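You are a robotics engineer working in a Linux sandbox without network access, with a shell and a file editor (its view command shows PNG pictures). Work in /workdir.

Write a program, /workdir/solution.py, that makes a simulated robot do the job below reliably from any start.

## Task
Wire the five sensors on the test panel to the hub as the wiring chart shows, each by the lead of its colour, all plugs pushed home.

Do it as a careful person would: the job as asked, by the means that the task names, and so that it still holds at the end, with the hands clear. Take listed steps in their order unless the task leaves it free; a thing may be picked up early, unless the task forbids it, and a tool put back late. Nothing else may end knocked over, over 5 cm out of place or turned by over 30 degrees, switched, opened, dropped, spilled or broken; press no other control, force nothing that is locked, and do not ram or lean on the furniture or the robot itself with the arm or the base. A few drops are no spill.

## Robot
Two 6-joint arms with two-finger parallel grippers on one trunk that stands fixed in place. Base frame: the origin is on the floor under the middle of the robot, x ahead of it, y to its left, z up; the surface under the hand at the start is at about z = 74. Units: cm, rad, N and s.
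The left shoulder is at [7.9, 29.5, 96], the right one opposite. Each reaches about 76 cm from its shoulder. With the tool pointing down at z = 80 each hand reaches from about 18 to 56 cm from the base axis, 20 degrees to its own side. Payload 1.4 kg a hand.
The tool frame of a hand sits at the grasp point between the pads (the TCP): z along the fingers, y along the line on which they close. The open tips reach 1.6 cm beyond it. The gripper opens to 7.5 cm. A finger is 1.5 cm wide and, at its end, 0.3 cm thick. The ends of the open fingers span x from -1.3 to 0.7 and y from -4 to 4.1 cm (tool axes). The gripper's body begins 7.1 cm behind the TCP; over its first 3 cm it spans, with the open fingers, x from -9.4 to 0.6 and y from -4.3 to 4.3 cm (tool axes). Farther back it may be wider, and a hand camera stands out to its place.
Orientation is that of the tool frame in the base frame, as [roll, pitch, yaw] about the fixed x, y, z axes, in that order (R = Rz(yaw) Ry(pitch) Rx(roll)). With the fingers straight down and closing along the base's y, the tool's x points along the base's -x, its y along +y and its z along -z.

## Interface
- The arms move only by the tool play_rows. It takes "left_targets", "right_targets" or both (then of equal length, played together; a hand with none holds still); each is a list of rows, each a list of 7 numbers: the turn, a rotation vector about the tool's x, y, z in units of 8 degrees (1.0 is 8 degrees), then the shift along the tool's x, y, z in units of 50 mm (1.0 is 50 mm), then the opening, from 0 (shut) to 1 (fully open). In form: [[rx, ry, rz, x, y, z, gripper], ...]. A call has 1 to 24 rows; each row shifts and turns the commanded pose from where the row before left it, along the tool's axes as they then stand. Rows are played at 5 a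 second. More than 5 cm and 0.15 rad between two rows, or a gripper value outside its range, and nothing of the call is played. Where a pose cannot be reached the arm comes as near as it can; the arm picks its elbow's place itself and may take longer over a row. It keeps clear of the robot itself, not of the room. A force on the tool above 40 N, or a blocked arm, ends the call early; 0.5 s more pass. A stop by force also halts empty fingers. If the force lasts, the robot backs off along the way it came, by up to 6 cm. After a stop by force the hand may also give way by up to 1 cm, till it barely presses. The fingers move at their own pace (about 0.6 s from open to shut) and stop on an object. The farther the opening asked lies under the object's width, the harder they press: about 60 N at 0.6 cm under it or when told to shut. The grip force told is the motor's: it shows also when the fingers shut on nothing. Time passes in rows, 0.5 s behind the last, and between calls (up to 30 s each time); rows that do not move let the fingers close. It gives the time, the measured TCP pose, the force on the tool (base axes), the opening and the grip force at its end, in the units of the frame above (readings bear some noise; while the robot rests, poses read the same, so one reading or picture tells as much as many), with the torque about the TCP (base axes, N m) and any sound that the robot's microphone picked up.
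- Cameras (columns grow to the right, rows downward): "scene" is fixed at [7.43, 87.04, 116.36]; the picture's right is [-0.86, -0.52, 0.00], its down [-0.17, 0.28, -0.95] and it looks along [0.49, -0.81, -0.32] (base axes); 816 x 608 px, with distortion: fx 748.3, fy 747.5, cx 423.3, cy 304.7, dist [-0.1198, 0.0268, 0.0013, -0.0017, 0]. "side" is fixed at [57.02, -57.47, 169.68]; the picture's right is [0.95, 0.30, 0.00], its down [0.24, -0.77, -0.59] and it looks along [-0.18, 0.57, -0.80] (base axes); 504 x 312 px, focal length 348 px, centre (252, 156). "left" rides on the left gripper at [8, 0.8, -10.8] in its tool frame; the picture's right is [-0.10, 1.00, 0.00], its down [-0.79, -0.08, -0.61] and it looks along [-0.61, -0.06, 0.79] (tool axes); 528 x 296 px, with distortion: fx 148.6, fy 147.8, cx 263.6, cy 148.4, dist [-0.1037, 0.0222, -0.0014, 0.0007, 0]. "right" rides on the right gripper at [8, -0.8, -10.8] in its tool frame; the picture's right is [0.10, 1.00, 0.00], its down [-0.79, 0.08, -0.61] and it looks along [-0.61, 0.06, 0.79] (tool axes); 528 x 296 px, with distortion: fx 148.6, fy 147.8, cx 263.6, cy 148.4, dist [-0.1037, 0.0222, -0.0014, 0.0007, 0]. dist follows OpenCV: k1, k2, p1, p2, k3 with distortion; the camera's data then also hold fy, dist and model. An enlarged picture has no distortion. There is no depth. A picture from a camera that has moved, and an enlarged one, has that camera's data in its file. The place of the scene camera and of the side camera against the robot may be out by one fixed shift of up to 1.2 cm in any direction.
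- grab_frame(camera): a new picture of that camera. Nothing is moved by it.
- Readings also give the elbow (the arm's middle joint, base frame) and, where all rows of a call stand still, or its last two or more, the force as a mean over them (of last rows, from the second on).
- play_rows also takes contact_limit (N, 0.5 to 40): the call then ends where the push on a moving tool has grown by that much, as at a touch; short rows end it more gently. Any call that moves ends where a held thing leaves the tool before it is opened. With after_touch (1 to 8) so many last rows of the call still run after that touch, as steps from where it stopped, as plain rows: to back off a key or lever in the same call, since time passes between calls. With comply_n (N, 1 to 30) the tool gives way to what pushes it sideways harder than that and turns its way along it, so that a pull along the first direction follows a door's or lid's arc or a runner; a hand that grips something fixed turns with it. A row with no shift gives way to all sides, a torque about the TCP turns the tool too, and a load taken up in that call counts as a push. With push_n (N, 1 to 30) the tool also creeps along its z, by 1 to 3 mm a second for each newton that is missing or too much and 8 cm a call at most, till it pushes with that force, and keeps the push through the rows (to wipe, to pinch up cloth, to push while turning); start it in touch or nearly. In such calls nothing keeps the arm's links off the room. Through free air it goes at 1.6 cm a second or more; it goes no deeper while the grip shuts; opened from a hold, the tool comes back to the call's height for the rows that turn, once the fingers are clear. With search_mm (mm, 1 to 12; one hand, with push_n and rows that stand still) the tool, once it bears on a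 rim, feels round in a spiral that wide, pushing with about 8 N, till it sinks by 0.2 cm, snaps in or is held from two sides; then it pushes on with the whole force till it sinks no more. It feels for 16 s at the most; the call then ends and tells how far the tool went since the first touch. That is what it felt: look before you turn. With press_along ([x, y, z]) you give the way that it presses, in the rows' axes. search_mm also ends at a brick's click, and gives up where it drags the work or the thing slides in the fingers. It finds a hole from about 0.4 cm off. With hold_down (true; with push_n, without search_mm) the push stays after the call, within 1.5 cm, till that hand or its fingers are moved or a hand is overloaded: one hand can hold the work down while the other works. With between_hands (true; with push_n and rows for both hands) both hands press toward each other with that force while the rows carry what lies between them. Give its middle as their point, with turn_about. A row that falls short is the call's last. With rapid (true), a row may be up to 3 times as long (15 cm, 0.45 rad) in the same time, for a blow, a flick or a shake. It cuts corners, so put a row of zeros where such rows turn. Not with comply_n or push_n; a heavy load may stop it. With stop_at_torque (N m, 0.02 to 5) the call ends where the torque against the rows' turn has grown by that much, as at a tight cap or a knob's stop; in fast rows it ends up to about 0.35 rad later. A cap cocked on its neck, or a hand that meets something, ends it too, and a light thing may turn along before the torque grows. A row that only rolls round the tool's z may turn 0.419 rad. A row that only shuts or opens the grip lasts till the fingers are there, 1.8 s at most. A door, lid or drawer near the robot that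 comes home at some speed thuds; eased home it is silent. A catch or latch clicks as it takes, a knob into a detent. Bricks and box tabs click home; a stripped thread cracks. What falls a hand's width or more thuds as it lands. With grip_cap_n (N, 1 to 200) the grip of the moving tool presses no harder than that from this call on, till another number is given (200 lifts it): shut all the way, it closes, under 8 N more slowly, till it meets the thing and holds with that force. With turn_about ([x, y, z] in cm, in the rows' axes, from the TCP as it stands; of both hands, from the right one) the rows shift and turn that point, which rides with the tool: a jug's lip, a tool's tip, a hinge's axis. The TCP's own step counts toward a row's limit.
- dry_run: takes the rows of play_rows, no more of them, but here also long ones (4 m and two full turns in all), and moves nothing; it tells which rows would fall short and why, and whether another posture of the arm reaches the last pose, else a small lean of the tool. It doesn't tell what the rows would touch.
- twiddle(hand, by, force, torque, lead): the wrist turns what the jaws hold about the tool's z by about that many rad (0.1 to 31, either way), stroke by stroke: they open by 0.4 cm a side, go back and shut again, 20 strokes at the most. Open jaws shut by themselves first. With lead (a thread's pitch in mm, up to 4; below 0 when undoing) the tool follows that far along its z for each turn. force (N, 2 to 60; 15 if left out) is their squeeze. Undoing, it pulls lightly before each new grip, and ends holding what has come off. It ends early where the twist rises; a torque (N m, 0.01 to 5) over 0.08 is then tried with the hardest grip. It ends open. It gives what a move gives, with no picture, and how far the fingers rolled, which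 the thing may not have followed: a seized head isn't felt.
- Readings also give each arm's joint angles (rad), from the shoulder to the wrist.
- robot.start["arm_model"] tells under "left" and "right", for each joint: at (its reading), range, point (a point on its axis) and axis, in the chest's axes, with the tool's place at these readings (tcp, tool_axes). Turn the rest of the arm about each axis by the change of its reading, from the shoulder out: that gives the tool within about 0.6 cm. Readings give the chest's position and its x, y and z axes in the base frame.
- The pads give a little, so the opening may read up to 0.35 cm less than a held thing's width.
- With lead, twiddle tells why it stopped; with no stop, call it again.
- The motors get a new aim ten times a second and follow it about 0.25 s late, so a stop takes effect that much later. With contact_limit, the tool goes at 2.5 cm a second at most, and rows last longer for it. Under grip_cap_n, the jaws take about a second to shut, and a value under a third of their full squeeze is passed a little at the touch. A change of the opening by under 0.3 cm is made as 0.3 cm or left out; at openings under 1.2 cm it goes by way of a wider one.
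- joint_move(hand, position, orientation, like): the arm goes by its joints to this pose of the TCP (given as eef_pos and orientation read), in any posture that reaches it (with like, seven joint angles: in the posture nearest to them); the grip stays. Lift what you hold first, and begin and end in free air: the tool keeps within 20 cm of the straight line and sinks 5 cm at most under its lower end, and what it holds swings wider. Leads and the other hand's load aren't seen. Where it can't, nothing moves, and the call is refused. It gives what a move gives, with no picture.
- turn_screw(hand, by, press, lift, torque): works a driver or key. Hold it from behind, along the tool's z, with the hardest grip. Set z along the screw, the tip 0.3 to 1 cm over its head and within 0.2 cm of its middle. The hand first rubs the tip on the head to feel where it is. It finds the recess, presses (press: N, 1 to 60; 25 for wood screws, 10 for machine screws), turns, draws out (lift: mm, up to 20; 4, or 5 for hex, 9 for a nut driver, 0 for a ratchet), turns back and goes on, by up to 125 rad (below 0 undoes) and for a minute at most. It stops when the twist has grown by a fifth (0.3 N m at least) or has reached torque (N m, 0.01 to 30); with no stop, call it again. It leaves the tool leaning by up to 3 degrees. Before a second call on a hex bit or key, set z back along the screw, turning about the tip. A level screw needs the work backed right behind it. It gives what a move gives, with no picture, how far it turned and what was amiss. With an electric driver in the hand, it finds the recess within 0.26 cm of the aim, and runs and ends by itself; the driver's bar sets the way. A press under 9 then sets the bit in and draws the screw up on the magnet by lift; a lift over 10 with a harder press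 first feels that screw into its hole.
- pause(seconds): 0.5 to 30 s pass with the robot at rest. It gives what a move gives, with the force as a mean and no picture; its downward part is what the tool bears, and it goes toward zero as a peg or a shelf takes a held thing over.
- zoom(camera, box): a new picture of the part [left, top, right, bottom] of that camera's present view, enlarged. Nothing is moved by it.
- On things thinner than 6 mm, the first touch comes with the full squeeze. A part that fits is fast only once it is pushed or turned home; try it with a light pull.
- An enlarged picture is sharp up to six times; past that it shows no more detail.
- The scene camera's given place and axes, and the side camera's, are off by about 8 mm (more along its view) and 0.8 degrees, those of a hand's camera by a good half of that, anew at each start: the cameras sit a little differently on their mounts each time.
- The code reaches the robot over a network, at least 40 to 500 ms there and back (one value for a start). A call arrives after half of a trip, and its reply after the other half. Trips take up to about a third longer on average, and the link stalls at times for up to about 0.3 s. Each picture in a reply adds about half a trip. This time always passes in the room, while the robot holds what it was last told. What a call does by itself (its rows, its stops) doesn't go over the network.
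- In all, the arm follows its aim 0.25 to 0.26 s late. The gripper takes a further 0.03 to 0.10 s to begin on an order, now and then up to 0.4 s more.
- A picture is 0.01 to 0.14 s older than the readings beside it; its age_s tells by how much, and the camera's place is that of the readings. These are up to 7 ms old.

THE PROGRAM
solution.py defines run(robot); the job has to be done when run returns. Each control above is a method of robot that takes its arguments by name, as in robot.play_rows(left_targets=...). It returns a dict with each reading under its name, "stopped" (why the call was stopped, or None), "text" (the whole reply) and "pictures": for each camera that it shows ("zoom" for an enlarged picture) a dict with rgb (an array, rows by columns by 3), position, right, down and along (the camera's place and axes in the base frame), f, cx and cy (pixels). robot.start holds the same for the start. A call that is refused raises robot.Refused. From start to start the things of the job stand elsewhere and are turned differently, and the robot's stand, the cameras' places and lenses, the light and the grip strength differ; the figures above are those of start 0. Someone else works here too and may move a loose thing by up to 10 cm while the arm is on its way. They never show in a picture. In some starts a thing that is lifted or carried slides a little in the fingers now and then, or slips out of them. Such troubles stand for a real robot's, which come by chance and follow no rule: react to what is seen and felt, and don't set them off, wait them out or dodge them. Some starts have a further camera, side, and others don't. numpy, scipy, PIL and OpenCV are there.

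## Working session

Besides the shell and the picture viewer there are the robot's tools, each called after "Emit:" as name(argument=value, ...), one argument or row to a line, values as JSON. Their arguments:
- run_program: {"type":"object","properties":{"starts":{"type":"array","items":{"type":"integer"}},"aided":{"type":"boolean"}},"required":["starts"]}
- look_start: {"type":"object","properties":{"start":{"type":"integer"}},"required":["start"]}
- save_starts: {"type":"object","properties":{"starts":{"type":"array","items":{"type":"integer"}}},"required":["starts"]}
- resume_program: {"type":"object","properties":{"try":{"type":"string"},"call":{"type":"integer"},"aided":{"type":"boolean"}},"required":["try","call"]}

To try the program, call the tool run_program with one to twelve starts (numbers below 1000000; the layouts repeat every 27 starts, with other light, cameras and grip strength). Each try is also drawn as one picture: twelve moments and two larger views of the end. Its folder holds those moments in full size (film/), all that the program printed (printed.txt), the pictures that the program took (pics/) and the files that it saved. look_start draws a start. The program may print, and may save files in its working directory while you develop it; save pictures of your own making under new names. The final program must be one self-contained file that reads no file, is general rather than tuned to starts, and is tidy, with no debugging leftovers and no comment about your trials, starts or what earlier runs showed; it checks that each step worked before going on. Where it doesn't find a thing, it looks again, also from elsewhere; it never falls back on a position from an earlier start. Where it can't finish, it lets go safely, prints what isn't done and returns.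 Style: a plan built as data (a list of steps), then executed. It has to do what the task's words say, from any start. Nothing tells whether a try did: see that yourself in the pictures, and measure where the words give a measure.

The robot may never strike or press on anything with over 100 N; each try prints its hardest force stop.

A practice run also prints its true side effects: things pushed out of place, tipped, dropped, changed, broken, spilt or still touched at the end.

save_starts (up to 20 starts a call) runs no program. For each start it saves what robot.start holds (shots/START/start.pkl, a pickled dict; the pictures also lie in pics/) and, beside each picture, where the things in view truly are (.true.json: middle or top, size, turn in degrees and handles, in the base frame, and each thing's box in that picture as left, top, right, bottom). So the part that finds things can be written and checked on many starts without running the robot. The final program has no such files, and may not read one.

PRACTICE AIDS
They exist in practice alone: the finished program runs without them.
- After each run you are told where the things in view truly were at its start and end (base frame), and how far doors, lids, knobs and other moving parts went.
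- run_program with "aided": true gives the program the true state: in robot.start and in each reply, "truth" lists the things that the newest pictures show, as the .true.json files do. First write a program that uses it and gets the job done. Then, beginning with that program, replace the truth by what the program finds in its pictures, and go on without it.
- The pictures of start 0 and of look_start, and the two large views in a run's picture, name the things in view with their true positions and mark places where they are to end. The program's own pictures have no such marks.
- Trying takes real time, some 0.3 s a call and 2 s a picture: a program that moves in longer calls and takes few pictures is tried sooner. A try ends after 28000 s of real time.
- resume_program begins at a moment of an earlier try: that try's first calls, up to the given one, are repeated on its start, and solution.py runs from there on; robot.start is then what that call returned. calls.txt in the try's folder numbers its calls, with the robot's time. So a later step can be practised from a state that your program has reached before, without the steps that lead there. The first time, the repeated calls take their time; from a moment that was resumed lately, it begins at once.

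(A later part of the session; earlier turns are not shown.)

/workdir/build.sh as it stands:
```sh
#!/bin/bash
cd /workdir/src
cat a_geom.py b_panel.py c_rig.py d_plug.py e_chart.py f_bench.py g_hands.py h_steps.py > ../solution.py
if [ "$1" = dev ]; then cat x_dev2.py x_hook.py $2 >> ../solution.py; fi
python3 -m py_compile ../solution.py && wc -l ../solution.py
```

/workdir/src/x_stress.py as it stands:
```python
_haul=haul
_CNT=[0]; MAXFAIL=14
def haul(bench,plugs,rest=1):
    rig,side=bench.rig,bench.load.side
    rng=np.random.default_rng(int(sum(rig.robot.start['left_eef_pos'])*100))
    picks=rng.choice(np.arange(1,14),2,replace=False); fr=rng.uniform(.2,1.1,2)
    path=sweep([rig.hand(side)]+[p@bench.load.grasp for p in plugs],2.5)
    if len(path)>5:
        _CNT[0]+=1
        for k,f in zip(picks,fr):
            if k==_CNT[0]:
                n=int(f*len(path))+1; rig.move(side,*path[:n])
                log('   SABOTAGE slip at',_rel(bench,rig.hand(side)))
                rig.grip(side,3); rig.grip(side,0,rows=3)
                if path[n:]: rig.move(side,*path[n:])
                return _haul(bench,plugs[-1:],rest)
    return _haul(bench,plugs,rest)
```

```bash
cd /workdir && cat src/f_bench.py src/g_hands.py
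```

```text
Sighting = namedtuple("Sighting", "colour plug picture")
Load = namedtuple("Load", "side colour grasp gap")
TILT = rad(38)
OVER_ALL = 15.0
HOME = 0.18
TRUNK_BOX = ([-30.0, -40.0, 0.0], [13.5, 40.0, 130.0])
STATIONS = [(-10, 0), (-10, 24), (-10, -24), (-10, 44), (-10, -44), (8, 36), (8, -40),
            (-20, 12), (-20, -12), (-20, 36), (-20, -36), (-3, 12), (-3, -12)]


def grasp_of(tilt=TILT, along=0.0, yaw=0.0):
    """The pose of a hand in the frame of the plug that it holds."""
    axes = tool_axes(yaw, tilt)
    return pose(axes, [along, 0, -0.7] - 0.1 * heading(yaw) - axes @ FINGERTIP)


def along_of(grasp):
    return carry(grasp, FINGERTIP)[0]


GRASP = grasp_of()


def hand_outline(opening):
    """Points on the fingers, the body and the camera of a hand, in its own frame."""
    tips = np.array([[x, y * (opening / 2 + 0.3), 1.5] for x in (0.6, -1.2) for y in (-1, 1)])
    roots = np.array([[x, y * 4.3, -7.1] for x in (0.6, -9.4) for y in (-1, 1)])
    body = list(product((-9.4, -6, -2.7, 0.6), (-4.5, 0, 4.5), (-7.1, -10.5, -14, -18)))
    camera = [*product((6, 10), (-2.5, 2.5), (-9, -13)), (3.3, 0, -14)]
    return np.r_[np.linspace(tips, roots, 8).reshape(-1, 3), body, camera]


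class Bench:
    """What is known of the things on the table, and how the hands get about among them and look at them."""

    def __init__(self, robot):
        self.rig = Rig(robot)
        self.chart, self.wiring, self.seated, self.load = None, {}, {}, None
        self.plugs = {colour: [] for colour in COLOURS}
        self.hints, self.laid, self.misses = {}, {}, []
        self.proud, self.overview = {}, None

    @property
    def wanted(self):
        """The colour that the chart asks for in each socket."""
        return {socket: colour for colour, sockets in self.wiring.items() for socket in sockets}

    def at(self, x, y, height):
        """The point at this place before the panel and this height over the table."""
        return carry(self.rig.panel, [x, y, height - SOCKET_HEIGHT])

    def place_of(self, frame):
        return carry(inverse(self.rig.panel), frame[:3, 3]) + SOCKET_HEIGHT * UP

    def yaw_of(self, frame):
        return yaw_of(inverse(self.rig.panel) @ frame)

    def lying(self, x, y, height=RADIUS, yaw=0.0, pitch=0.0):
        """The pose of a plug at this place before the panel."""
        return aimed(self.at(x, y, height), yaw_of(self.rig.panel) + yaw, pitch)

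    def seat(self, socket, out=0.0, up=0.0):
        return self.lying(-NOSE - out, SOCKETS[socket], SOCKET_HEIGHT + up)

    def boxes(self):
        fixed = [(np.eye(4), TRUNK_BOX), (self.rig.panel, PANEL_BOX)] + [(self.chart, CHART_BOX)] * (self.chart is not None)
        return fixed + [(self.seat(socket), ([-3.5, -0.9, -0.9], [2.2, 0.9, 0.9])) for socket in self.seated]

    def is_free(self, side, hand, room=0.06):
        """Whether an arm reaches a pose without touching the trunk, the panel, the chart or a seated plug."""
        points = carry(hand, hand_outline(3.0))
        for frame, (low, high) in self.boxes():
            local = carry(inverse(frame), points)
            if ((local > low) & (local < high)).all(1).any():
                return False
        return self.rig.reaches(side, hand, room)

    def blocked(self, side, hands, room=0.03):
        """How many poses on the way through these an arm cannot take."""
        return sum(not self.is_free(side, hand, room) for hand in sweep(hands, 5))

    def sides_for(self, point):
        return sorted(SIDES, key=lambda side: -SIDES[side] * point[1])

    def travel(self, side, goal, opening=None):
        """Take an empty hand to a pose, over everything on the table, with the other hand out of the way."""
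        other = "left" if side == "right" else "right"
        if np.linalg.norm(self.rig.hand(other)[:3, 3] - self.parking(other)[:3, 3]) > 4:
            self.cross(other, self.parking(other))
        self.cross(side, goal, opening)

    def parking(self, side):
        return stance([28, 42 * SIDES[side], self.rig.table + 22], 0, 0)

    def gate(self, side, hand):
        """A pose above everything on the table from which an arm gets straight to this one."""
        inward = unit((self.rig.arms[side].points[0] - hand[:3, 3]) * [1, 1, 0])
        gates = [shifted(hand, UP * max(0, self.rig.table + height - hand[2, 3]) + inward * way)
                 for way in (0, 4, -4, 8) for height in (OVER_ALL, 11)]
        return next((gate for gate in gates if not self.blocked(side, [hand, gate])), gates[0])

    def route(self, side, goal):
        here = self.rig.hand(side)
        if np.linalg.norm(here[:2, 3] - goal[:2, 3]) < 2 and abs(wrap(lean_of(here)[0] - lean_of(goal)[0])) < 0.3:
            return [here, goal]
        start, end = self.gate(side, here), self.gate(side, goal)
        middles = [stance([38, np.mean([start[1, 3], end[1, 3]] + [25 * SIDES[side]] * weight), self.rig.table + 19], 0, rad(tilt))
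                   for weight in (1, 4) for tilt in (20, 38)]
        ways = [[start, end]] + [[start, middle, end] for middle in middles]
        way = next((way for way in ways if not self.blocked(side, way)), None)
        return [here, *(way or min(ways, key=lambda way: self.blocked(side, way, 0.0))), goal]

    def cross(self, side, goal, opening=None):
        for _ in range(3):
            stop = self.rig.move(side, *sweep(self.route(side, goal), 4.2), opening=opening, step=4.8)
            if stop:
                raise Failed(f"the {side} hand was stopped on its way ({stop})")
            if np.linalg.norm(self.rig.hand(side)[:3, 3] - goal[:3, 3]) < 3:
                return
        raise Failed(f"the {side} hand did not get where it was sent")

    def look_down(self, point):
        """A picture of the table about a point, from above."""
        for side, (share, tilt) in product(self.sides_for(point), ((0, 0), (0.5, 0), (0.5, 10), (1, 10), (1, 20))):
            arm = self.rig.arms[side]
            yaw = share * np.arctan2(*(point - arm.points[0])[1::-1])
            eye = point + 28 * (UP - heading(yaw) * np.tan(rad(15 + tilt)))
            goal = stance(eye - tool_axes(yaw, rad(tilt)) @ arm.camera[:3, 3], yaw, rad(tilt))
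            if self.is_free(side, goal):
                self.travel(side, goal, opening=2.4)
                self.overview = self.rig.look(side, point, 2.2)
                return self.overview
        return None

    def sightings(self, picture, colour):
        """The loose plugs of a colour in a picture just taken, each confirmed by an enlarged one."""
        rig, eye, hand = self.rig, picture.frame[:3, 3], self.rig.hand(picture.side)

        def visible(points):
            start, ends = carry(inverse(hand), eye), carry(inverse(hand), points)
            _, y, z = (start + (ends - start) * (FINGERTIP[0] - start[0]) / np.minimum(ends[:, :1] - start[0], -1e-3)).T
            hidden = (z < 1.8) & (abs(y) < rig.gap(picture.side) / 2 + 1.2 - 0.4 * z)
            return ~np.any([hidden] + [crosses(*box, eye, points) for box in self.boxes()], 0)

        found = []
        for _, rough in find_plugs(picture, colour, rig.table + RADIUS, visible)[:4]:
            close = rig.look(picture.side, rough[:3, 3], 5)
            score, plug = match_plug(close, colour, rough[:3, 3], yaw_of(rough) + rad(np.arange(-12, 13, 4.0)), 0.5)
            plug, clearness = fit_plug(close, colour, plug)
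            if score > 0.6 and clearness > 0.4 and score + clearness > 1.25:
                found.append((score + clearness, Sighting(colour, plug, close)))
            if sum(merit > 1.5 for merit, _ in found) >= self.loose_ends(colour):
                break
        return [sighting for _, sighting in sorted(found, key=lambda pair: -pair[0])]

    def loose_ends(self, colour):
        return 2 - list(self.seated.values()).count(colour)

    def others(self, plug, colours=COLOURS):
        """The loose plugs of these colours, as last seen, but for this one."""
        return [other for colour in colours for other in self.plugs[colour] if np.linalg.norm((other - plug)[:3, 3]) > 1.4]

    def note(self, found, new):
        """Add those sightings to a list that show further plugs."""
        for sighting in new:
            if all(np.linalg.norm(sighting.plug[:3, 3] - old.plug[:3, 3]) > 1.4 for old in found):
                found.append(sighting)
        del found[self.loose_ends(found[0].colour) if found else 0:]

    def search(self, colour):
        """The loose plugs of a colour, looked for where they should be and then all over the table."""
        hint = self.hints.get(colour, self.at(-10, 0, 0)) * [1, 1, 0] + self.rig.table * UP
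        points = [hint, hint + [-6, 7, 0]] + sorted((self.at(x, y, 0) for x, y in STATIONS), key=lambda p: np.linalg.norm(p - hint))
        found = []
        for point in points:
            was_found = bool(found)
            picture = self.look_down(found[0].plug[:3, 3] - [2, 0, RADIUS] if found else point)
            self.note(found, self.sightings(picture, colour) if picture else [])
            if was_found or len(found) == self.loose_ends(colour):
                self.remember(colour, found)
                return found
        raise Failed(f"no loose {colour} plug is to be seen")

    def remember(self, colour, found):
        self.plugs[colour] = [sighting.plug for sighting in found]
        self.hints[colour] = np.mean([plug[:3, 3] for plug in self.plugs[colour]], 0)

    def depth_in(self, picture, socket, colour):
        """How far a plug of this colour stands out from its seat, or None if the picture shows none there."""
        across = carry(self.seat(socket), [[[NOSE, y, 0] for y in (-0.6, -0.15, 0, 0.15, 0.6)]])
        grey = sample(picture.smooth.max(2), picture.project(across))[0]
        is_open = grey[1:4].mean() < 0.7 * grey[::4].mean()
        fits = [fit_plug(picture, colour, self.seat(socket, out)) for out in (0, 0.8)]
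        plug, clearness = max(fits, key=lambda fit: fit[1])
        x, y, _ = (inverse(self.seat(socket)) @ plug)[:3, 3]
        if abs(x) < 0.33:
            return -x if clearness > 0.25 and abs(y) < 0.3 and not is_open else None
        return -x if clearness > 0.4 and abs(y) < 0.4 and -1.3 < x < 0 else None


TOUCH = 0.13
RIM_BLUR = 0.17
BODY_GAP, CABLE_GAP = (1.2, 1.55), (0.1, 0.95)
STROKE = 0.76
PRESS_PROFILE = np.array([0.25, 0.5, 0.75, 1, 1, 1, 1, 0.65, 0.3, 0, 0])


def opening_for(sighting, grasp):
    return free_opening(sighting.picture, sighting.colour, sighting.plug, along_of(grasp))


def has_missed(bench, hand):
    """Whether the fingers have already failed to get a plug from about this pose."""
    finger = [FINGERTIP, [0, 0, -4]]
    return any(np.linalg.norm(carry(hand, finger) - carry(miss, finger), axis=1).sum() < 2 for miss in bench.misses)


def size_up(bench, side, sighting, grasp):
    """Bring a hand over a plug, with a look at it from aside and one from behind: its pose, and whether it rests on the table."""
    rig, colour, rough = bench.rig, sighting.colour, sighting.plug
    above = shifted(rough @ grasp, 7 * UP)
    across = rough[:3, 1] * np.sign(rough[:3, 1] @ (rig.arms[side].points[0] - rough[:3, 3]))
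    views = [shifted(above, 2 * UP + way * across) for way in (12, -12, 8, -8)]
    views = [view for view in views if not bench.blocked(side, [above, view])
             and not any(crosses(*box, carry(view, rig.arms[side].camera[:3, 3]), rough[:3, 3]) for box in bench.boxes())]
    bench.travel(side, (views + [above])[0], max(opening_for(sighting, grasp), 2.2))
    aside = rig.look(side, rough[:3, 3], 4)
    rig.move(side, above)
    if rig.sight_panel(rig.look(side, bench.at(0, np.clip(bench.place_of(rough)[1], -12, 8), SOCKET_HEIGHT), 2)):
        aside.frame = rig.camera(aside)
    behind = rig.look(side, rough[:3, 3], 3)
    plug, clearness, rests = place_plug(sighting.picture, aside, behind, colour, rough)
    if clearness < 0.33:
        raise Failed(f"the {colour} plug is no longer seen where it lay")
    return plug, rests, behind


def take(bench, side, sighting, grasp):
    """Close in on a plug by sight, grip it and lift it a little."""
    rig, colour = bench.rig, sighting.colour
    bench.misses.append(sighting.plug @ grasp)
    plug, rests, picture = size_up(bench, side, sighting, grasp)
    goals = [aimed(plug[:3, 3], yaw_of(plug), share * pitch_of(plug)) @ grasp for share in (1, 0.6, 0)]
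    goal = next((goal for goal in goals if bench.is_free(side, goal)), goals[-1])
    settle(rig, side, shifted(goal, 2.3 * UP), 0.3)
    floor = rig.table + TOUCH if rests else carry(goal, FINGERTIP)[2]
    goal = shifted(goal, (floor - (0.85 if rests else 0.4) - carry(goal, FINGERTIP)[2]) * UP)
    for limit in (5, 8):
        rig.move(side, goal, step=0.3, contact_limit=limit)
        short = carry(rig.hand(side), FINGERTIP)[2] - floor
        if short < 0.35:
            break
    if short > 0.9:
        raise Failed(f"the fingers stopped {short:.1f} cm short of the {colour} plug")
    gap = rig.grip(side, 0, rows=3)
    least, most = BODY_GAP if along_of(grasp) > REAR else CABLE_GAP
    if not least < gap < most:
        raise Failed(f"the fingers closed to {gap:.1f} cm on the {colour} plug")
    if rests:
        plug = along_ray(picture, plug, carry(rig.hand(side), FINGERTIP)[2] - TOUCH + resting_height(plug))
    held = inverse(rig.hand(side)) @ plug
    held = pose(turn([0, rotvec(held @ grasp)[1], 0]) @ grasp[:3, :3].T, held[:3, 3] * [1, 0, 1])
    bench.load = Load(side, colour, inverse(held), gap)
    bench.misses.pop()
    bench.plugs[colour] = bench.others(sighting.plug, [colour])
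    back = -1.5 * (bench.place_of(plug)[0] > -5) * rig.panel[:3, 0]
    haul(bench, [shifted(plug, back + 0.3 * UP), shifted(plug, back + 3 * UP)])


def settle(rig, side, goal, tolerance):
    """Go to a pose, and once more if friction has left the hand off it sideways."""
    for _ in range(3):
        rig.move(side, goal)
        if np.linalg.norm((rig.hand(side) - goal)[:2, 3]) < tolerance:
            break


def haul(bench, plugs, rest=1):
    """Carry the held plug through these poses."""
    side, colour, grasp, gap = bench.load
    stop = bench.rig.move(side, *sweep([bench.rig.hand(side)] + [plug @ grasp for plug in plugs], 2.5), rest=rest)
    bench.hints[colour] = (bench.rig.hand(side) @ inverse(grasp))[:3, 3]
    if bench.rig.gap(side) < gap - min(0.3, gap / 2):
        bench.load = None
        raise Failed(f"the {colour} plug slipped out of the fingers")
    if stop:
        raise Failed(f"the hand was stopped while it carried the {colour} plug ({stop})")


def is_behind(bench, plug):
    x, y, _ = bench.place_of(plug)
    return x > 0 and PANEL_BOX[0][1] - 2 < y < PANEL_BOX[1][1] + 2


def way_out(bench, plug):
    """Poses that lift a plug off the table; from behind the panel it then comes out sideways."""
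    x, y, _, yaw = *bench.place_of(plug), bench.yaw_of(plug)
    way = [bench.lying(x, y, 7, yaw)]
    return way + [bench.lying(x, 36 if y > 0 else -41, 11, yaw)] if is_behind(bench, plug) else way


def low_way(bench, start, end):
    """Poses for a plug that goes from start to above end, around the panel and over the cables."""
    way, yaw = way_out(bench, start), bench.yaw_of(end)
    (x0, y0, _), (x1, y1, _) = bench.place_of(way[-1]), bench.place_of(end)
    if x0 > 0:
        way.append(bench.lying(x0, y0, 11, bench.yaw_of(start)))
    return way + [bench.lying(min(x0, -8), y0, 13 if x0 > 0 else 9, bench.yaw_of(start)),
                  bench.lying(min(x1, -8), y1, 9, yaw), bench.lying(x1, y1, 7.5, yaw)]


def high_way(bench, side, grasp, start, end, landing):
    """Poses for a plug that is lifted till its lead hangs free and let down so that its mate lands at a
    place along the panel; None if the arm cannot do that."""
    out, height = way_out(bench, start), 41 if bench.seated else 37
    (x0, y0, _), (x1, y1, _) = bench.place_of(out[-1]), bench.place_of(end)

    def hanging(x, ys):
        plugs = (bench.lying(x, y, height, rad(yaw), rad(pitch)) for y in ys for yaw in (0, 20, -20, 35, -35, 50, -50) for pitch in (15, 30))
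        return list(islice((plug for plug in plugs if bench.is_free(side, plug @ grasp)), 3))

    for over, lifted in product(hanging(-10 if bench.seated else x1 + 3, [landing]), hanging(min(x0, -10), [y0, y0 + 6 * np.sign(landing - y0)])):
        way = [*out, lifted, over, shifted(over, (28 - height) * UP),
               bench.lying(min(x1, -8) - 2, y1, 12, bench.yaw_of(end)), bench.lying(x1, y1, 7, bench.yaw_of(end))]
        if not bench.blocked(side, [plug @ grasp for plug in way]):
            return way
    return None


def follow(bench, way):
    """Carry the held plug along a way; a lead that hangs free first stops swinging."""
    hanging = [k for k, plug in enumerate(way) if bench.place_of(plug)[2] > 30]
    for last in hanging[-1:]:
        haul(bench, way[:last + 1], rest=8)
        bench.plugs[bench.load.colour] = [bench.lying(*bench.place_of(way[last])[:2] - [5, 0])]
        way = way[last + 1:]
    haul(bench, way)


def put_down(bench, spot):
    rig, (side, colour, grasp, _) = bench.rig, bench.load
    haul(bench, [shifted(spot, 1.5 * UP)])
    rig.move(side, shifted(spot @ grasp, -0.4 * UP), step=0.2, contact_limit=5)
    bench.load, bench.laid[colour] = None, spot
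    bench.plugs[colour].append(spot)
    let_go(bench, side, 3.0)


def let_go(bench, side, opening):
    bench.rig.grip(side, opening)
    bench.rig.move(side, shifted(bench.rig.hand(side), [-0.5, 0, 7]))


def line_up(bench, socket, bias):
    """Bring the held plug's tip up to a socket, with a look at the panel and the plug after each step forward."""
    rig, side, colour, pictures = bench.rig, bench.load.side, bench.load.colour, []
    for out in (4.2, 3.2, 2.4, 1.7):
        haul(bench, [bench.seat(socket, out, bias)])
        picture = rig.look(side, (rig.hand(side) @ inverse(bench.load.grasp))[:3, 3], 2.5)
        rig.sight_panel(picture)
        pictures = pictures[-1:] + [picture]
        held = [seen.frame @ inverse(rig.arms[side].camera) @ inverse(bench.load.grasp) for seen in pictures]
        slide, clearness = fit_held(pictures, colour, held)
        if clearness > 0.5 and abs(slide[5] - RIM_BLUR) > 0.2:
            bench.load = bench.load._replace(grasp=shifted(bench.load.grasp, (RIM_BLUR - slide[5]) * UP))
    tip = carry(inverse(bench.seat(socket, 0, bias)) @ rig.hand(side) @ inverse(bench.load.grasp), [TIP, 0, 0])
    return np.linalg.norm(tip[1:]) < 0.35


def press_home(bench, side, socket):
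    """Push at a gripped plug, harder each time, till it has gone the whole stroke or goes no deeper."""
    rig = bench.rig
    depths = [bench.place_of(rig.hand(side))[0]]
    for force in (29, 32, 34):
        rig.press(side, bench.seat(socket)[:3, 3], rig.panel[:3, 0], force * PRESS_PROFILE)
        depths.append(bench.place_of(rig.hand(side))[0])
        if depths[-1] - depths[0] > STROKE or depths[-1] - depths[-2] < 0.08:
            return


def push_in(bench, socket):
    """Push the held plug into a socket till it snaps home, and let go of it."""
    rig, side, colour = bench.rig, bench.load.side, bench.load.colour
    for bias in (0.08, 0.25, -0.1):
        if line_up(bench, socket, bias):
            snaps = rig.snaps
            rig.move(side, *[bench.seat(socket, out, bias) @ bench.load.grasp for out in (1.25, 0)], step=0.5)
            press_home(bench, side, socket)
            if rig.snaps > snaps:
                bench.load, bench.seated[socket] = None, colour
                let_go(bench, side, 2.4)
                return
        haul(bench, [bench.seat(socket, out) for out in (2, 5)])
    raise Failed(f"the {colour} plug did not snap into {socket}")


def grip_seated(bench, socket):
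    """Grip the plug in a socket; tells with which hand."""
    rig = bench.rig

    def over(height):
        return bench.seat(socket, bench.proud.get(socket, 0), height) @ GRASP

    side = max(bench.sides_for(over(0)[:3, 3]), key=lambda side: rig.reaches(side, over(0), 0.1))
    bench.travel(side, over(7), 2.6)
    for height in (4.5, 2.3):
        rig.sight_panel(rig.look(side, over(0)[:3, 3], 2.5))
        settle(rig, side, over(height), 0.2)
    rig.move(side, over(0), step=0.3, contact_limit=10)
    gap = rig.grip(side, 0, rows=3)
    if not BODY_GAP[0] < gap < BODY_GAP[1]:
        raise Failed(f"the fingers closed to {gap:.1f} cm on the plug in {socket}")
    return side
```

```bash
cd /workdir && cat src/x_hook.py src/x_dev2.py
```

```text
# ---- development hooks
import sys, traceback
N=[0]; TAG=['']; FAILS=[0]; MAXFAIL=8; MAXREAL=7000
class Abort(Exception): pass
def _hook(name, after=None, quiet=False):
    inner=globals()[name]
    def outer(*a, **k):
        old=TAG[0]; TAG[0]=name
        try: r=inner(*a, **k)
        finally: TAG[0]=old
        if after: after(r,*a)
        return r
    outer.__name__=name; globals()[name]=outer
def _step(name):
    inner=globals()[name]
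    def outer(bench,*a):
        log('==',name,*a,'call',bench.rig.robot.n,'real',round(time.time()-_T0))
        if FAILS[0]>=MAXFAIL or time.time()-_T0>MAXREAL: raise Abort()
        try: r=inner(bench,*a)
        except Failed as e:
            log('!! FAILED',e); FAILS[0]+=1
            if a and a[0] in COLOURS: snap(bench.rig,f'f{N[0]:03d}',bench.at(-8,bench.place_of(pose(position=bench.hints[a[0]]))[1],3),25)
            raise
        if bench.rig.robot.truth and a[0] in COLOURS: log('   truth',rel(bench,a[0]))
        return r
    outer.__name__=name; globals()[name]=outer
def rel(bench,colour):
    return [(carry(inverse(bench.rig.panel),t['centre']).round(1).tolist(),t['yaw']) for t in true_plugs(bench.rig,colour)]
_shoot=Rig.shoot
def shoot(self,side,box):
    p=_shoot(self,side,box); N[0]+=1; who=sys._getframe(2).f_code.co_name; p.n=N[0]
    keep(p,f'p{N[0]:03d}_{who}',truth=self.robot.truth,table=self.table,panel=self.panel,hand=self.hand(side),gap=self.gap(side),cam=self.arms[side].camera)
    p.truth=self.robot.truth; return p
Rig.shoot=shoot
_sight=Rig.sight_panel
def sight(self,p,wide=False):
    ok=_sight(self,p,wide)
    if not ok: log('   NO SIGHT',p.n)
    return ok
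Rig.sight_panel=sight
def _rel(b,P): return (b.place_of(P).round(1).tolist(),round(np.degrees(yaw_of(P))))
_sightings=Bench.sightings
def sightings(self,p,c):
    r=_sightings(self,p,c)
    if r: log('   saw',p.n,c,[_rel(self,s.plug) for s in r])
    return r
Bench.sightings=sightings
_depth=Bench.depth_in
def depth_in(self,p,s,c):
    r=_depth(self,p,s,c); log('   depth',p.n,s,c,r and round(r,2)); return r
Bench.depth_in=depth_in
def _placed(r,s,a,b,c,P):
    T=min([t for t in b_truth(b) if t['name']==c+' plug'],key=lambda t:np.linalg.norm(t['centre']-r[0][:3,3]),default=None)
    pickle.dump((s.n,a.n,b.n,c,P,T),open(f'q{b.n:03d}.pkl','wb'))
    log('   placed',b.n,c,(inverse(P)@r[0])[:3,3],'pitch %.0f'%np.degrees(pitch_of(r[0])),'clear %.2f'%r[1],'' if r[2] else 'RAISED',T and (T['tilt'],T['centre'][2]))
def b_truth(p): return p.truth or []
_hook('place_plug',_placed)
_hook('fit_held',lambda r,p,*a: log('   held',p[-1].n,r[0][3:],'%.2f'%r[1]))
_hook('take',lambda r,b,side,s,g: log('   took',side,[k for k,x in enumerate(GRASPS) if np.allclose(x,g)],'open %.1f'%opening_for(s,g),(inverse(b.load.grasp@inverse(g)))[:3,3],'pitch %.0f'%np.degrees(rotvec(b.load.grasp@inverse(g))[1])))
_hook('line_up',lambda r,b,s,bias: log('   lined',r,bias,carry(inverse(b.seat(s))@b.rig.hand(b.load.side)@inverse(b.load.grasp),[TIP,0,0])-[TIP,0,0]))
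def _hang(r,b,plugs):
    if b.place_of(plugs[-1])[2]>25 and b.rig.robot.truth:
        snap(b.rig,f'h{N[0]:03d}',plugs[-1][:3,3]-[0,0,18],32); log('   hang',_rel(b,plugs[-1]),rel(b,b.load.colour))
_hook('haul',_hang)
_hook('put_down',lambda r,b,s: log('   put',_rel(b,s)))
_hook('wiring_plan',lambda r,b: log('PLAN',b.wiring,[(s[0].__name__,*s[1:]) for s in r[0]+r[1]]))
for _n in ('calibrate','read_chart','find_leads','move_lead','plug_in','inspect','unplug','press_again'): _step(_n)
_run=run
def run(robot):
    spy=Spy(robot)
    try: _run(spy)
    except Abort: print('aborted')
    except Exception: log(traceback.format_exc()); raise
    log('END calls',spy.n,'real',round(time.time()-_T0))

import pickle, time
np.set_printoptions(precision=2, suppress=True, linewidth=170)
_LOG = open('out.txt', 'w')
_T0 = time.time()
def log(*a):
    print(*a, file=_LOG, flush=True)
class Spy:
    def __init__(s, robot):
        s.r = robot; s.start = robot.start; s.Refused = robot.Refused; s.n = 0; s.truth = robot.start.get('truth'); s.t = 0
    def __getattr__(s, name):
        def f(**k):
            r = getattr(s.r, name)(**k); s.n += 1
            if r.get('truth'): s.truth = r['truth']
            if 'time_s' in r:
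                s.t = r['time_s']
                h = 'left' if 'left_targets' in k or k.get('hand') == 'left' else 'right'
                opts = {a: (np.round(b, 2).tolist()) for a, b in k.items() if not a.endswith('targets') and a != 'hand'}
                known = ('time_s', 'left_', 'right_', 'chest', 'left joints', 'right joints')
                extra = [l for l in r['text'].split('\n') if not l.startswith(known)]
                log(f"  [{s.n} t={s.t} {name} {h[0]} n={len(k.get(h + '_targets', []))} {opts or ''}] {r[h + '_eef_pos']} F={r.get(h + '_mean force', r[h + '_contact_force'])} gap={r[h + '_opening']} {r['stopped'] or ''} {extra or ''}")
            return r
        return f
def snap(rig, name, P, half=10, cams=('scene',)):
    for cam in cams:
        c = rig.robot.start['pictures'][cam]
        d = np.array(P) - c['position']; z = d @ c['along']
        u = c['cx'] + c['f'] * (d @ c['right']) / z; v = c['cy'] + c['f'] * (d @ c['down']) / z
        w = half * c['f'] / z; H, W = c['rgb'].shape[:2]
        r = rig.robot.zoom(camera=cam, box=[int(b) for b in (max(0, u - w), max(0, v - w * H / W), min(W, u + w), min(H, v + w * H / W))])
        cv2.imwrite(f'{name}_{cam}.png', r['pictures']['zoom']['rgb'][..., ::-1])
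def keep(picture, name, **more):
    d = {k: v for k, v in picture.__dict__.items() if k not in ('smooth', 'tints')}; d['rgb'] = d['rgb'].astype(np.uint8); d.update(more)
    pickle.dump(d, open(name + '.pkl', 'wb')); cv2.imwrite(name + '.png', d['rgb'][..., ::-1])
def true_plugs(rig, colour):
    return [t for t in rig.robot.truth if t['name'] == colour + ' plug']
```

```bash
cd /workdir && cat src/a_geom.py src/c_rig.py
```

```text
from collections import namedtuple
from contextlib import suppress
from itertools import islice, permutations, product

import cv2
import numpy as np
from scipy import ndimage
from scipy.optimize import least_squares
from scipy.spatial.transform import Rotation

SIDES = {"left": 1, "right": -1}
UP = np.array([0.0, 0.0, 1.0])
rad = np.radians


def pose(rotation=np.eye(3), position=(0, 0, 0)):
    frame = np.eye(4)
    frame[:3, :3], frame[:3, 3] = rotation, position
    return frame


def turn(vector):
    return cv2.Rodrigues(np.asarray(vector, float))[0]


def rotvec(matrix):
    return Rotation.from_matrix(matrix[:3, :3]).as_rotvec()


def twist(six):
    return pose(turn(six[:3]), six[3:6])


def inverse(frame):
    return pose(frame[:3, :3].T, -frame[:3, :3].T @ frame[:3, 3])


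def carry(frame, points):
    return np.asarray(points, float) @ frame[:3, :3].T + frame[:3, 3]


def shifted(frame, offset):
    return pose(frame[:3, :3], frame[:3, 3] + offset)


def unit(vector):
    vector = np.asarray(vector, float)
    return vector / (np.linalg.norm(vector, axis=-1, keepdims=True) + 1e-12)


def heading(yaw):
    return np.array([np.cos(yaw), np.sin(yaw), 0.0])


def yaw_of(frame):
    return np.arctan2(frame[1, 0], frame[0, 0])


def pitch_of(frame):
    return np.arcsin(frame[2, 0])


def aimed(position, yaw, pitch=0.0):
    """The pose whose x points toward yaw and rises by pitch."""
    return pose(turn([0, 0, yaw]) @ turn([0, -pitch, 0]), position)


def wrap(angle):
    return (angle + np.pi) % (2 * np.pi) - np.pi


def tool_axes(yaw, tilt):
    """Fingers down, leaning forward by tilt, with the camera looking toward yaw."""
    return turn([0, 0, yaw]) @ turn([0, -tilt, 0]) @ np.diag([-1.0, 1.0, -1.0])


def stance(position, yaw, tilt):
    return pose(tool_axes(yaw, tilt), position)


def lean_of(hand):
    """The yaw and the tilt of a hand."""
    yaw = np.arctan2(-hand[0, 1], hand[1, 1])
    return yaw, np.arctan2(hand[:3, 2] @ heading(yaw), -hand[2, 2])


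def sweep(path, step):
    """The poses of a hand that goes straight from pose to pose while its yaw and tilt change evenly."""
    poses = []
    for here, there in zip(path, path[1:]):
        first, last = (np.r_[hand[:3, 3], lean_of(hand)] for hand in (here, there))
        count = int(max(np.linalg.norm((last - first)[:3]) / step, np.linalg.norm((last - first)[3:]) / 0.125)) + 1
        poses += [stance(at[:3], *at[3:]) for at in np.linspace(first, last, count + 1)[1:-1]] + [there]
    return poses


def crosses(frame, box, start, ends):
    """Whether the lines from start to these ends pass through a box that is given in a frame."""
    start, ends = carry(inverse(frame), start), carry(inverse(frame), ends)
    low, high = ((np.array(corner) - start) / (ends - start + 1e-9) for corner in box)
    enter, leave = np.minimum(low, high).max(-1), np.maximum(low, high).min(-1)
    return (enter < leave) & (enter < 1) & (leave > 0)


class Picture:
    """An undistorted picture; frame is the camera's pose (right, down, along)."""

    def __init__(self, data):
        self.rgb = np.asarray(data["rgb"], np.float32)
        self.smooth, self.tints = cv2.GaussianBlur(balanced(self.rgb), (0, 0), 0.7), {}
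        self.f = float(data["f"])
        self.centre = np.array([data["cx"], data["cy"]], float)
        axes = np.array([data["right"], data["down"], data["along"]], float).T
        self.frame = pose(Rotation.from_matrix(axes).as_matrix(), data["position"])

    def pixels(self, local):
        return local[..., :2] / np.maximum(local[..., 2:], 0.5) * self.f + self.centre

    def project(self, points, frame=None):
        return self.pixels(carry(inverse(self.frame if frame is None else frame), points))

    def rays(self, pixels):
        flat = (np.asarray(pixels, float) - self.centre) / self.f
        return np.concatenate([flat, np.ones_like(flat[..., :1])], -1)

    def inside(self, pixels, margin=1):
        height, width = self.rgb.shape[:2]
        return ((pixels >= margin) & (pixels <= [width - 1 - margin, height - 1 - margin])).all(-1)


def sample(image, pixels, border=0.0):
    grid = np.asarray(pixels, np.float32).reshape(pixels.shape[0], -1, 2)
    out = cv2.remap(image, grid, None, cv2.INTER_LINEAR, borderValue=(border,) * 4)
    return out.reshape(pixels.shape[:-1] + image.shape[2:])


def ramp(value, low, high):
    return np.clip((value - low) / (high - low), 0, 1)


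def balanced(rgb):
    """The picture without its colour cast, scaled so that its greys are about 1."""
    few = rgb[::3, ::3].reshape(-1, 3)
    top = few.max(1)
    grey = few[(top - few.min(1) < 0.27 * top) & (top > 65) & (top < 245)]
    return rgb / (np.median(grey, 0) if len(grey) > 100 else np.full(3, 128, np.float32))


def peaks(slope):
    """Place (to a fraction of a sample) and height of each row's maximum."""
    at = np.clip(slope.argmax(1), 1, slope.shape[1] - 2)
    before, top, after = (slope[np.arange(len(slope)), at + k] for k in (-1, 0, 1))
    fraction = 0.5 * (before - after) / np.minimum(before - 2 * top + after, -1e-6)
    return at + np.clip(fraction, -1, 1), np.where((top >= before) & (top >= after), top, 0)


JOINTS = [0, 1, 3, 4, 5, 6]
STIFFNESS = np.array([80.0, 80.0, 80.0, 10.0, 10.0, 10.0])
FULL_OPENING = 7.5
FINGERTIP = np.array([0.6, 0.0, 1.45])


class Failed(Exception):
    """A step did not work; the text says what was seen or felt."""


def read_pose(reply, side):
    return pose(Rotation.from_euler("xyz", reply[side + "_orientation"]).as_matrix(), reply[side + "_eef_pos"])


def rows_through(path, step):
    """Rows (turn, shift) in the tool's own axes that lead straight from pose to pose."""
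    rows = []
    for here, there in zip(path, path[1:]):
        spin, way = rotvec(inverse(here) @ there), there[:3, 3] - here[:3, 3]
        count = int(max(1, np.ceil(np.linalg.norm(way) / step), np.ceil(np.linalg.norm(spin) / 0.14)))
        rows += [np.r_[spin, way @ here[:3, :3] @ turn(spin * k / count)] / count for k in range(count)]
    return rows


class Arm:
    """The kinematics of one arm, in the terms of its own readings."""

    def __init__(self, start, side):
        model = start["arm_model"][side]
        chest = pose(np.array(start["chest axes"]).T, start["chest position"])
        self.axes = unit(np.array(model["axis"])[JOINTS]) @ chest[:3, :3].T
        self.points = carry(chest, np.array(model["point"])[JOINTS])
        self.zero = np.array(model["at"])[JOINTS]
        self.limits = np.array(model["range"])[JOINTS]
        self.tool = chest @ pose(Rotation.from_matrix(np.array(model["tool_axes"]).T).as_matrix(), model["tcp"])
        self.mount = inverse(read_pose(start, side)) @ Picture(start["pictures"][side]).frame
        self.camera = self.mount.copy()

    def chain(self, angles):
        """The tool's pose, and each joint's axis and a point on it."""
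        frame, axes, points = np.eye(4), [], []
        for axis, point, angle in zip(self.axes, self.points, angles - self.zero):
            axes.append(frame[:3, :3] @ axis)
            points.append(carry(frame, point))
            spin = turn(axis * angle)
            frame = frame @ pose(spin, point - spin @ point)
        return frame @ self.tool, np.array(axes), np.array(points)

    def solve(self, goal):
        """Joint angles for a pose of the tool, and their room to the limits (below 0: out of reach)."""
        wrist = carry(goal @ inverse(self.tool), self.points[5]) - self.points[0]
        angles = np.array([np.arctan2(wrist[1], wrist[0]) * self.axes[0, 2], 0.8, 1.7, 0.2, np.pi / 2, 0.0])
        bearing = wrap(np.arctan2(goal[1, 2] - goal[1, 0], goal[0, 2] - goal[0, 0]) - np.arctan2(wrist[1], wrist[0]))
        angles[5] = bearing * self.axes[5, 2]
        for _ in range(25):
            frame, axes, points = self.chain(angles)
            gap = np.r_[20 * cv2.Rodrigues(goal[:3, :3] @ frame[:3, :3].T)[0].ravel(), goal[:3, 3] - frame[:3, 3]]
            if np.linalg.norm(gap) < 0.02:
                break
            jacobian = np.c_[20 * axes, np.cross(axes, frame[:3, 3] - points)].T
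            step = jacobian.T @ np.linalg.solve(jacobian @ jacobian.T + np.eye(6), gap)
            angles = angles + step / max(1, abs(step).max() / 0.4)
        else:
            return angles, -1.0
        return angles, min((angles - self.limits[:, 0]).min(), (self.limits[:, 1] - angles).min(), angles[2] - 0.45)

    def error(self, angles, values):
        """What the joints' offsets and their sag under the arm's weight do to the tool's pose."""
        _, axes, points = self.chain(angles)
        levers = [np.cross(points[4] - points[j], -UP) @ axes[j] / 40 for j in (1, 2, 3)]
        frame = np.eye(4)
        for axis, point, angle in zip(axes, points, values[:6] + np.r_[0, values[6:9] * levers, 0, 0]):
            spin = turn(axis * angle)
            frame = frame @ pose(spin, point - spin @ point)
        return frame


class Calibration:
    """A Kalman filter for the panel's place and for how far each hand truly is from its reading.

    For each arm it holds the joints' offsets (6), their sag (3), the camera's mount (6) and a
    slack (6) that is forgotten as the arm moves on.
    """

    SLACK = np.r_[[0.005] * 3, [0.1] * 3]
    ARM = np.r_[0.015, 0.015, 0.015, 0.03, 0.03, 0.06, [0.012] * 3, [0.008] * 3, [0.15] * 3, SLACK]
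    FIRST = {"left": 4, "right": 25}

    def __init__(self, arms, table):
        self.arms = arms
        self.mean = np.r_[52.0, 0.0, table + SOCKET_HEIGHT, 0.0, np.zeros(42)]
        self.spread = np.diag(np.r_[30, 30, 0.5, 0.5, self.ARM, self.ARM] ** 2)

    def panel(self, state=None):
        state = self.mean if state is None else state
        return pose(turn([0, 0, state[3]]), state[:3])

    def ends(self, side, angles, state=None):
        """The true pose of the hand is before @ reading @ after."""
        values = (self.mean if state is None else state)[self.FIRST[side]:][:21]
        return self.arms[side].error(angles, values), twist(values[9:15] + values[15:21])

    def hand(self, side, reading, angles, state=None):
        before, after = self.ends(side, angles, state)
        return before @ reading @ after

    def moved(self, side, distance):
        keep = np.ones(len(self.mean))
        slack = np.arange(15, 21) + self.FIRST[side]
        keep[slack] = np.exp(-distance / 25)
        self.mean *= keep
        self.spread *= np.outer(keep, keep)
        self.spread[slack, slack] += self.SLACK ** 2 * (1 - keep[slack] ** 2)

    def update(self, misfit, noise, gate):
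        """Take in a measurement, given as its misfit for any state, unless it is too unlikely."""
        state = self.mean.copy()
        for _ in range(3):
            gap = misfit(state)
            slope = np.array([misfit(state + step) - gap for step in 1e-5 * np.eye(len(state))]).T / 1e-5
            surprise = gap + slope @ (self.mean - state)
            doubt = slope @ self.spread @ slope.T + noise
            gain = self.spread @ slope.T @ np.linalg.inv(doubt)
            state = self.mean - gain @ surprise
        if surprise @ np.linalg.solve(doubt, surprise) > gate:
            return False
        self.mean, self.spread = state, self.spread - gain @ doubt @ gain.T
        return True


class Rig:
    """Moves the hands and takes pictures, all in true (calibrated) poses."""

    def __init__(self, robot):
        self.robot, self.reply = robot, robot.start
        self.arms = {side: Arm(robot.start, side) for side in SIDES}
        self.calibration = Calibration(self.arms, 74.0)
        self.opening = {side: FULL_OPENING for side in SIDES}
        self.snaps = 0

    @property
    def panel(self):
        return self.calibration.panel()

    @property
    def table(self):
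        return self.calibration.mean[2] - SOCKET_HEIGHT

    def angles(self, side):
        return np.array(self.reply[side + "_joint angles"])[JOINTS]

    def hand(self, side):
        return self.calibration.hand(side, read_pose(self.reply, side), self.angles(side))

    def gap(self, side):
        return self.reply[side + "_opening"]

    def reaches(self, side, goal, room=0.06):
        return self.arms[side].solve(goal)[1] > room

    def play(self, side, rows, **options):
        """Play rows (turn in rad, shift in cm); returns why the call was stopped, if it was."""
        grip = float(np.clip(self.opening[side] / FULL_OPENING, 0, 1))
        rows = [[*map(float, np.r_[np.degrees(row[:3]) / 8, np.array(row[3:]) / 5]), grip] for row in rows]
        for first in range(0, len(rows), 24):
            before = read_pose(self.reply, side)
            self.reply = self.robot.play_rows(**{side + "_targets": rows[first:first + 24]}, **options)
            change = inverse(before) @ read_pose(self.reply, side)
            self.calibration.moved(side, 0.5 + np.linalg.norm(change[:3, 3]) + 40 * np.linalg.norm(rotvec(change)))
            self.snaps += "snap" in self.reply["text"]
            if self.reply["stopped"]:
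                break
        return self.reply["stopped"]

    def move(self, side, *goals, opening=None, step=3.0, rest=1, **options):
        """Go in straight lines through these true poses."""
        if opening is not None:
            self.opening[side] = opening
        path = [read_pose(self.reply, side)] + [self.as_read(side, goal) for goal in goals]
        return self.play(side, rows_through(path, step) + [np.zeros(6)] * rest, **options)

    def as_read(self, side, goal):
        before, after = self.calibration.ends(side, self.arms[side].solve(goal)[0])
        return inverse(before) @ goal @ inverse(after)

    def press(self, side, point, direction, forces):
        """Push at a point with these forces in turn, by winding up each soft joint as the force needs it."""
        arm, angles = self.arms[side], self.angles(side)
        start, axes, points = arm.chain(angles)
        windup = np.cross(axes, point - points) @ direction / 100 / STIFFNESS
        path = [start] + [arm.chain(angles + force * windup)[0] for force in forces]
        return self.play(side, rows_through(path, 4.5))

    def grip(self, side, opening, rows=2):
        self.opening[side] = opening
        self.play(side, [np.zeros(6)] * rows)
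        return self.gap(side)

    def shoot(self, side, box):
        """An enlarged picture from a hand's camera, with the camera's true pose."""
        for _ in range(4):
            picture = Picture(self.robot.zoom(camera=side, box=[int(round(edge)) for edge in box])["pictures"]["zoom"])
            picture.side, picture.angles = side, self.angles(side)
            picture.reading = picture.frame @ inverse(self.arms[side].mount)
            if np.linalg.norm(picture.reading[:3, 3] - self.reply[side + "_eef_pos"]) < 0.15:
                break
            self.reply = self.robot.pause(seconds=0.5)
        picture.frame = self.camera(picture)
        return picture

    def camera(self, picture, state=None):
        hand = self.calibration.hand(picture.side, picture.reading, picture.angles, state)
        return hand @ self.arms[picture.side].camera

    def look(self, side, point, zoom):
        """A picture about a point in the room, enlarged by zoom."""
        lens = self.robot.start["pictures"][side]
        size = np.array(lens["rgb"].shape[1::-1])
        local = carry(inverse(self.hand(side) @ self.arms[side].camera), point)
        flat = local[:2] / max(local[2], 1.0)
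        flat *= 1 + lens.get("dist", [0])[0] * min(flat @ flat, 1.5)
        half = size / zoom / 2
        middle = np.clip(flat * lens["f"] + [lens["cx"], lens["cy"]], half, size - half)
        return self.shoot(side, np.r_[middle - half, middle + half])

    def sight_panel(self, picture, wide=False):
        """Improve the calibration by a picture of the panel; tells whether it was recognised."""
        expected = inverse(picture.frame) @ self.panel
        for search in ([True] if wide else [None, False]):
            guess = expected if search is None else match_face(picture, expected, search)
            seen, noise, support = fit_face(picture, guess)

            def misfit(state):
                gap = inverse(seen) @ inverse(self.camera(picture, state)) @ self.calibration.panel(state)
                return np.r_[rotvec(gap), gap[:3, 3]]

            floor = np.diag(np.r_[[0.001] * 3, [0.015] * 3] ** 2)
            if support >= (50 if search is None else 70) and self.calibration.update(misfit, noise + floor, 45):
                picture.frame = self.camera(picture)
                return True
        return False

    def find_fingertips(self, side):
        """Measure where the fingertips are as the hand's camera sees them, against the bare table."""
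        arm, views = self.arms[side], []
        for opening in (FULL_OPENING, 4.6, 1.8):
            gap = self.grip(side, opening, rows=3)
            picture = self.look(side, carry(self.hand(side), FINGERTIP), 4)
            views.append((picture, cv2.GaussianBlur(picture.rgb.max(2), (0, 0), 1), gap))
        bare = np.max([grey for _, grey, _ in views], 0)
        tips = []
        for picture, grey, gap in views:
            parts = ndimage.label(ndimage.binary_opening(grey < 0.72 * bare, iterations=2))[0]
            rows, columns = np.nonzero(parts)
            scale = picture.f / np.linalg.norm(FINGERTIP - arm.mount[:3, 3])
            for sign in (-1, 1):
                point = FINGERTIP + [0, sign * (gap / 2 + 0.15), 0]
                u, v = picture.project(point, arm.mount)
                near = (abs(columns - u) < 1.2 * scale) & (abs(rows - v) < 1.4 * scale)
                if near.any():
                    finger = parts[rows, columns] == np.bincount(parts[rows, columns][near]).argmax()
                    top = rows[finger].min()
                    tips.append((picture, point, [columns[finger & (rows <= top + 0.12 * scale)].mean(), top]))

        def misfit(shift):
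            return np.ravel([picture.project(point, shifted(arm.mount, shift)) - at for picture, point, at in tips])

        if len(tips) < 5:
            return False
        fit = least_squares(misfit, least_squares(misfit, np.zeros(3), loss="soft_l1").x, loss="cauchy")
        if (abs(fit.fun).reshape(-1, 2).max(1) < 2.5).sum() < 5:
            return False
        arm.camera = shifted(arm.mount, fit.x)
        return True
```

```bash
cd /workdir && sed -i 's/^def _hang(r,b,plugs):/def _hang(r,b,plugs,*a):/' src/x_hook.py && ./build.sh dev x_stress.py
```

```text
1731 ../solution.py
```

Emit:
run_program(
  starts=[321,322],
)

```text
start 321: the program ran to its end; ended at 581 s after 438 calls; force stops 0; side effects: none; picture: runs/025_start321/film.png
truly, at the start (base frame, cm): yellow lead middle [30.2, -11.5, 74.3]; yellow plug middle [39.6, -6.3, 74.7], turned -76.0 degrees; yellow plug middle [40.9, -11.8, 74.7], turned -76.0 degrees; orange lead middle [45.3, -49.2, 74.3]; orange plug middle [53.2, -42.0, 74.7], turned -63.0 degrees; orange plug middle [55.8, -47.0, 74.7], turned -63.0 degrees; green lead middle [42.9, 27.1, 74.3]; green plug middle [53.2, 24.1, 74.7], turned -121.0 degrees; green plug middle [50.3, 19.3, 74.7], turned -121.0 degrees; purple lead middle [29.4, 1.6, 74.3]; purple plug middle [39.2, 5.8, 74.7], turned -82.0 degrees; purple plug middle [39.9, 0.2, 74.7], turned -82.0 degrees; black lead middle [33.3, -25.2, 74.3]; black plug middle [43.4, -21.7, 74.7], turned -86.0 degrees; black plug middle [43.8, -27.3, 74.7], turned -86.0 degrees
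truly, at the end (base frame, cm): yellow lead middle [39.2, 3.0, 76.7]; yellow plug middle [47.6, -3.7, 78.0], turned -90.0 degrees; yellow plug middle [47.6, 10.5, 78.0], turned -90.0 degrees; orange lead middle [39.0, -5.0, 76.5]; orange plug middle [47.6, 5.5, 78.0], turned -90.0 degrees; orange plug middle [47.6, -15.1, 78.0], turned -90.0 degrees; green lead middle [39.7, -10.2, 77.4]; green plug middle [47.4, -20.5, 78.1], turned -90.0 degrees; green plug middle [47.6, 0.1, 78.0], turned -90.0 degrees; purple lead middle [39.4, -16.7, 76.9]; purple plug middle [47.4, -25.5, 78.1], turned -90.0 degrees; purple plug middle [47.6, -7.5, 78.0], turned -89.0 degrees; black lead middle [38.6, -21.0, 76.5]; black plug middle [47.6, -11.3, 78.0], turned -89.0 degrees; black plug middle [47.5, -30.5, 78.0], turned -90.0 degrees
plug_in orange B 1 - the orange plug slipped out of the fingers
plug_in green 1 1 - the green plug slipped out of the fingers

start 322: the program ran to its end; ended at 850 s after 509 calls; force stops 0; side effects: none; picture: runs/025_start322/film.png
truly, at the start (base frame, cm): yellow lead middle [32.2, -5.0, 74.5]; yellow plug middle [42.4, -4.4, 74.8], turned -102.0 degrees; yellow plug middle [42.2, -9.6, 74.7], turned -101.0 degrees; orange lead middle [40.3, -31.0, 74.3]; orange plug middle [50.3, -34.7, 74.7], turned -126.0 degrees; orange plug middle [47.1, -39.3, 74.7], turned -126.0 degrees; green lead middle [55.2, 19.7, 74.5]; green plug middle [64.9, 19.3, 74.7], turned -95.0 degrees; green plug middle [64.4, 13.7, 74.7], turned -95.0 degrees; purple lead middle [30.9, 2.4, 74.5]; purple plug middle [39.0, 9.7, 74.7], turned -62.0 degrees; purple plug middle [40.9, 4.6, 74.7], turned -61.0 degrees; black lead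 middle [30.6, -14.2, 74.3]; black plug middle [41.1, -16.0, 74.7], turned -115.0 degrees; black plug middle [38.8, -21.1, 74.7], turned -115.0 degrees
truly, at the end (base frame, cm): yellow lead middle [39.1, 8.0, 76.9]; yellow plug middle [47.6, 1.3, 78.0], turned -90.0 degrees; yellow plug middle [47.6, 15.5, 78.1], turned -90.0 degrees; orange lead middle [38.9, 0.0, 76.7]; orange plug middle [47.6, 10.5, 78.0], turned -90.0 degrees; orange plug middle [47.6, -10.1, 78.0], turned -90.0 degrees; green lead middle [40.0, -5.3, 77.8]; green plug middle [47.6, -15.5, 78.0], turned -90.0 degrees; green plug middle [47.6, 5.1, 78.0], turned -90.0 degrees; purple lead middle [39.3, -11.7, 77.3]; purple plug middle [47.6, -2.5, 78.0], turned 91.0 degrees; purple plug middle [47.5, -20.5, 78.1], turned 90.0 degrees; black lead middle [38.6, -16.0, 76.6]; black plug middle [47.6, -6.3, 78.0], turned -90.0 degrees; black plug middle [47.5, -25.5, 78.0], turned -90.0 degrees
plug_in black 4 1 - the black plug slipped out of the fingers
plug_in purple 3 1 - the purple plug slipped out of the fingers
```

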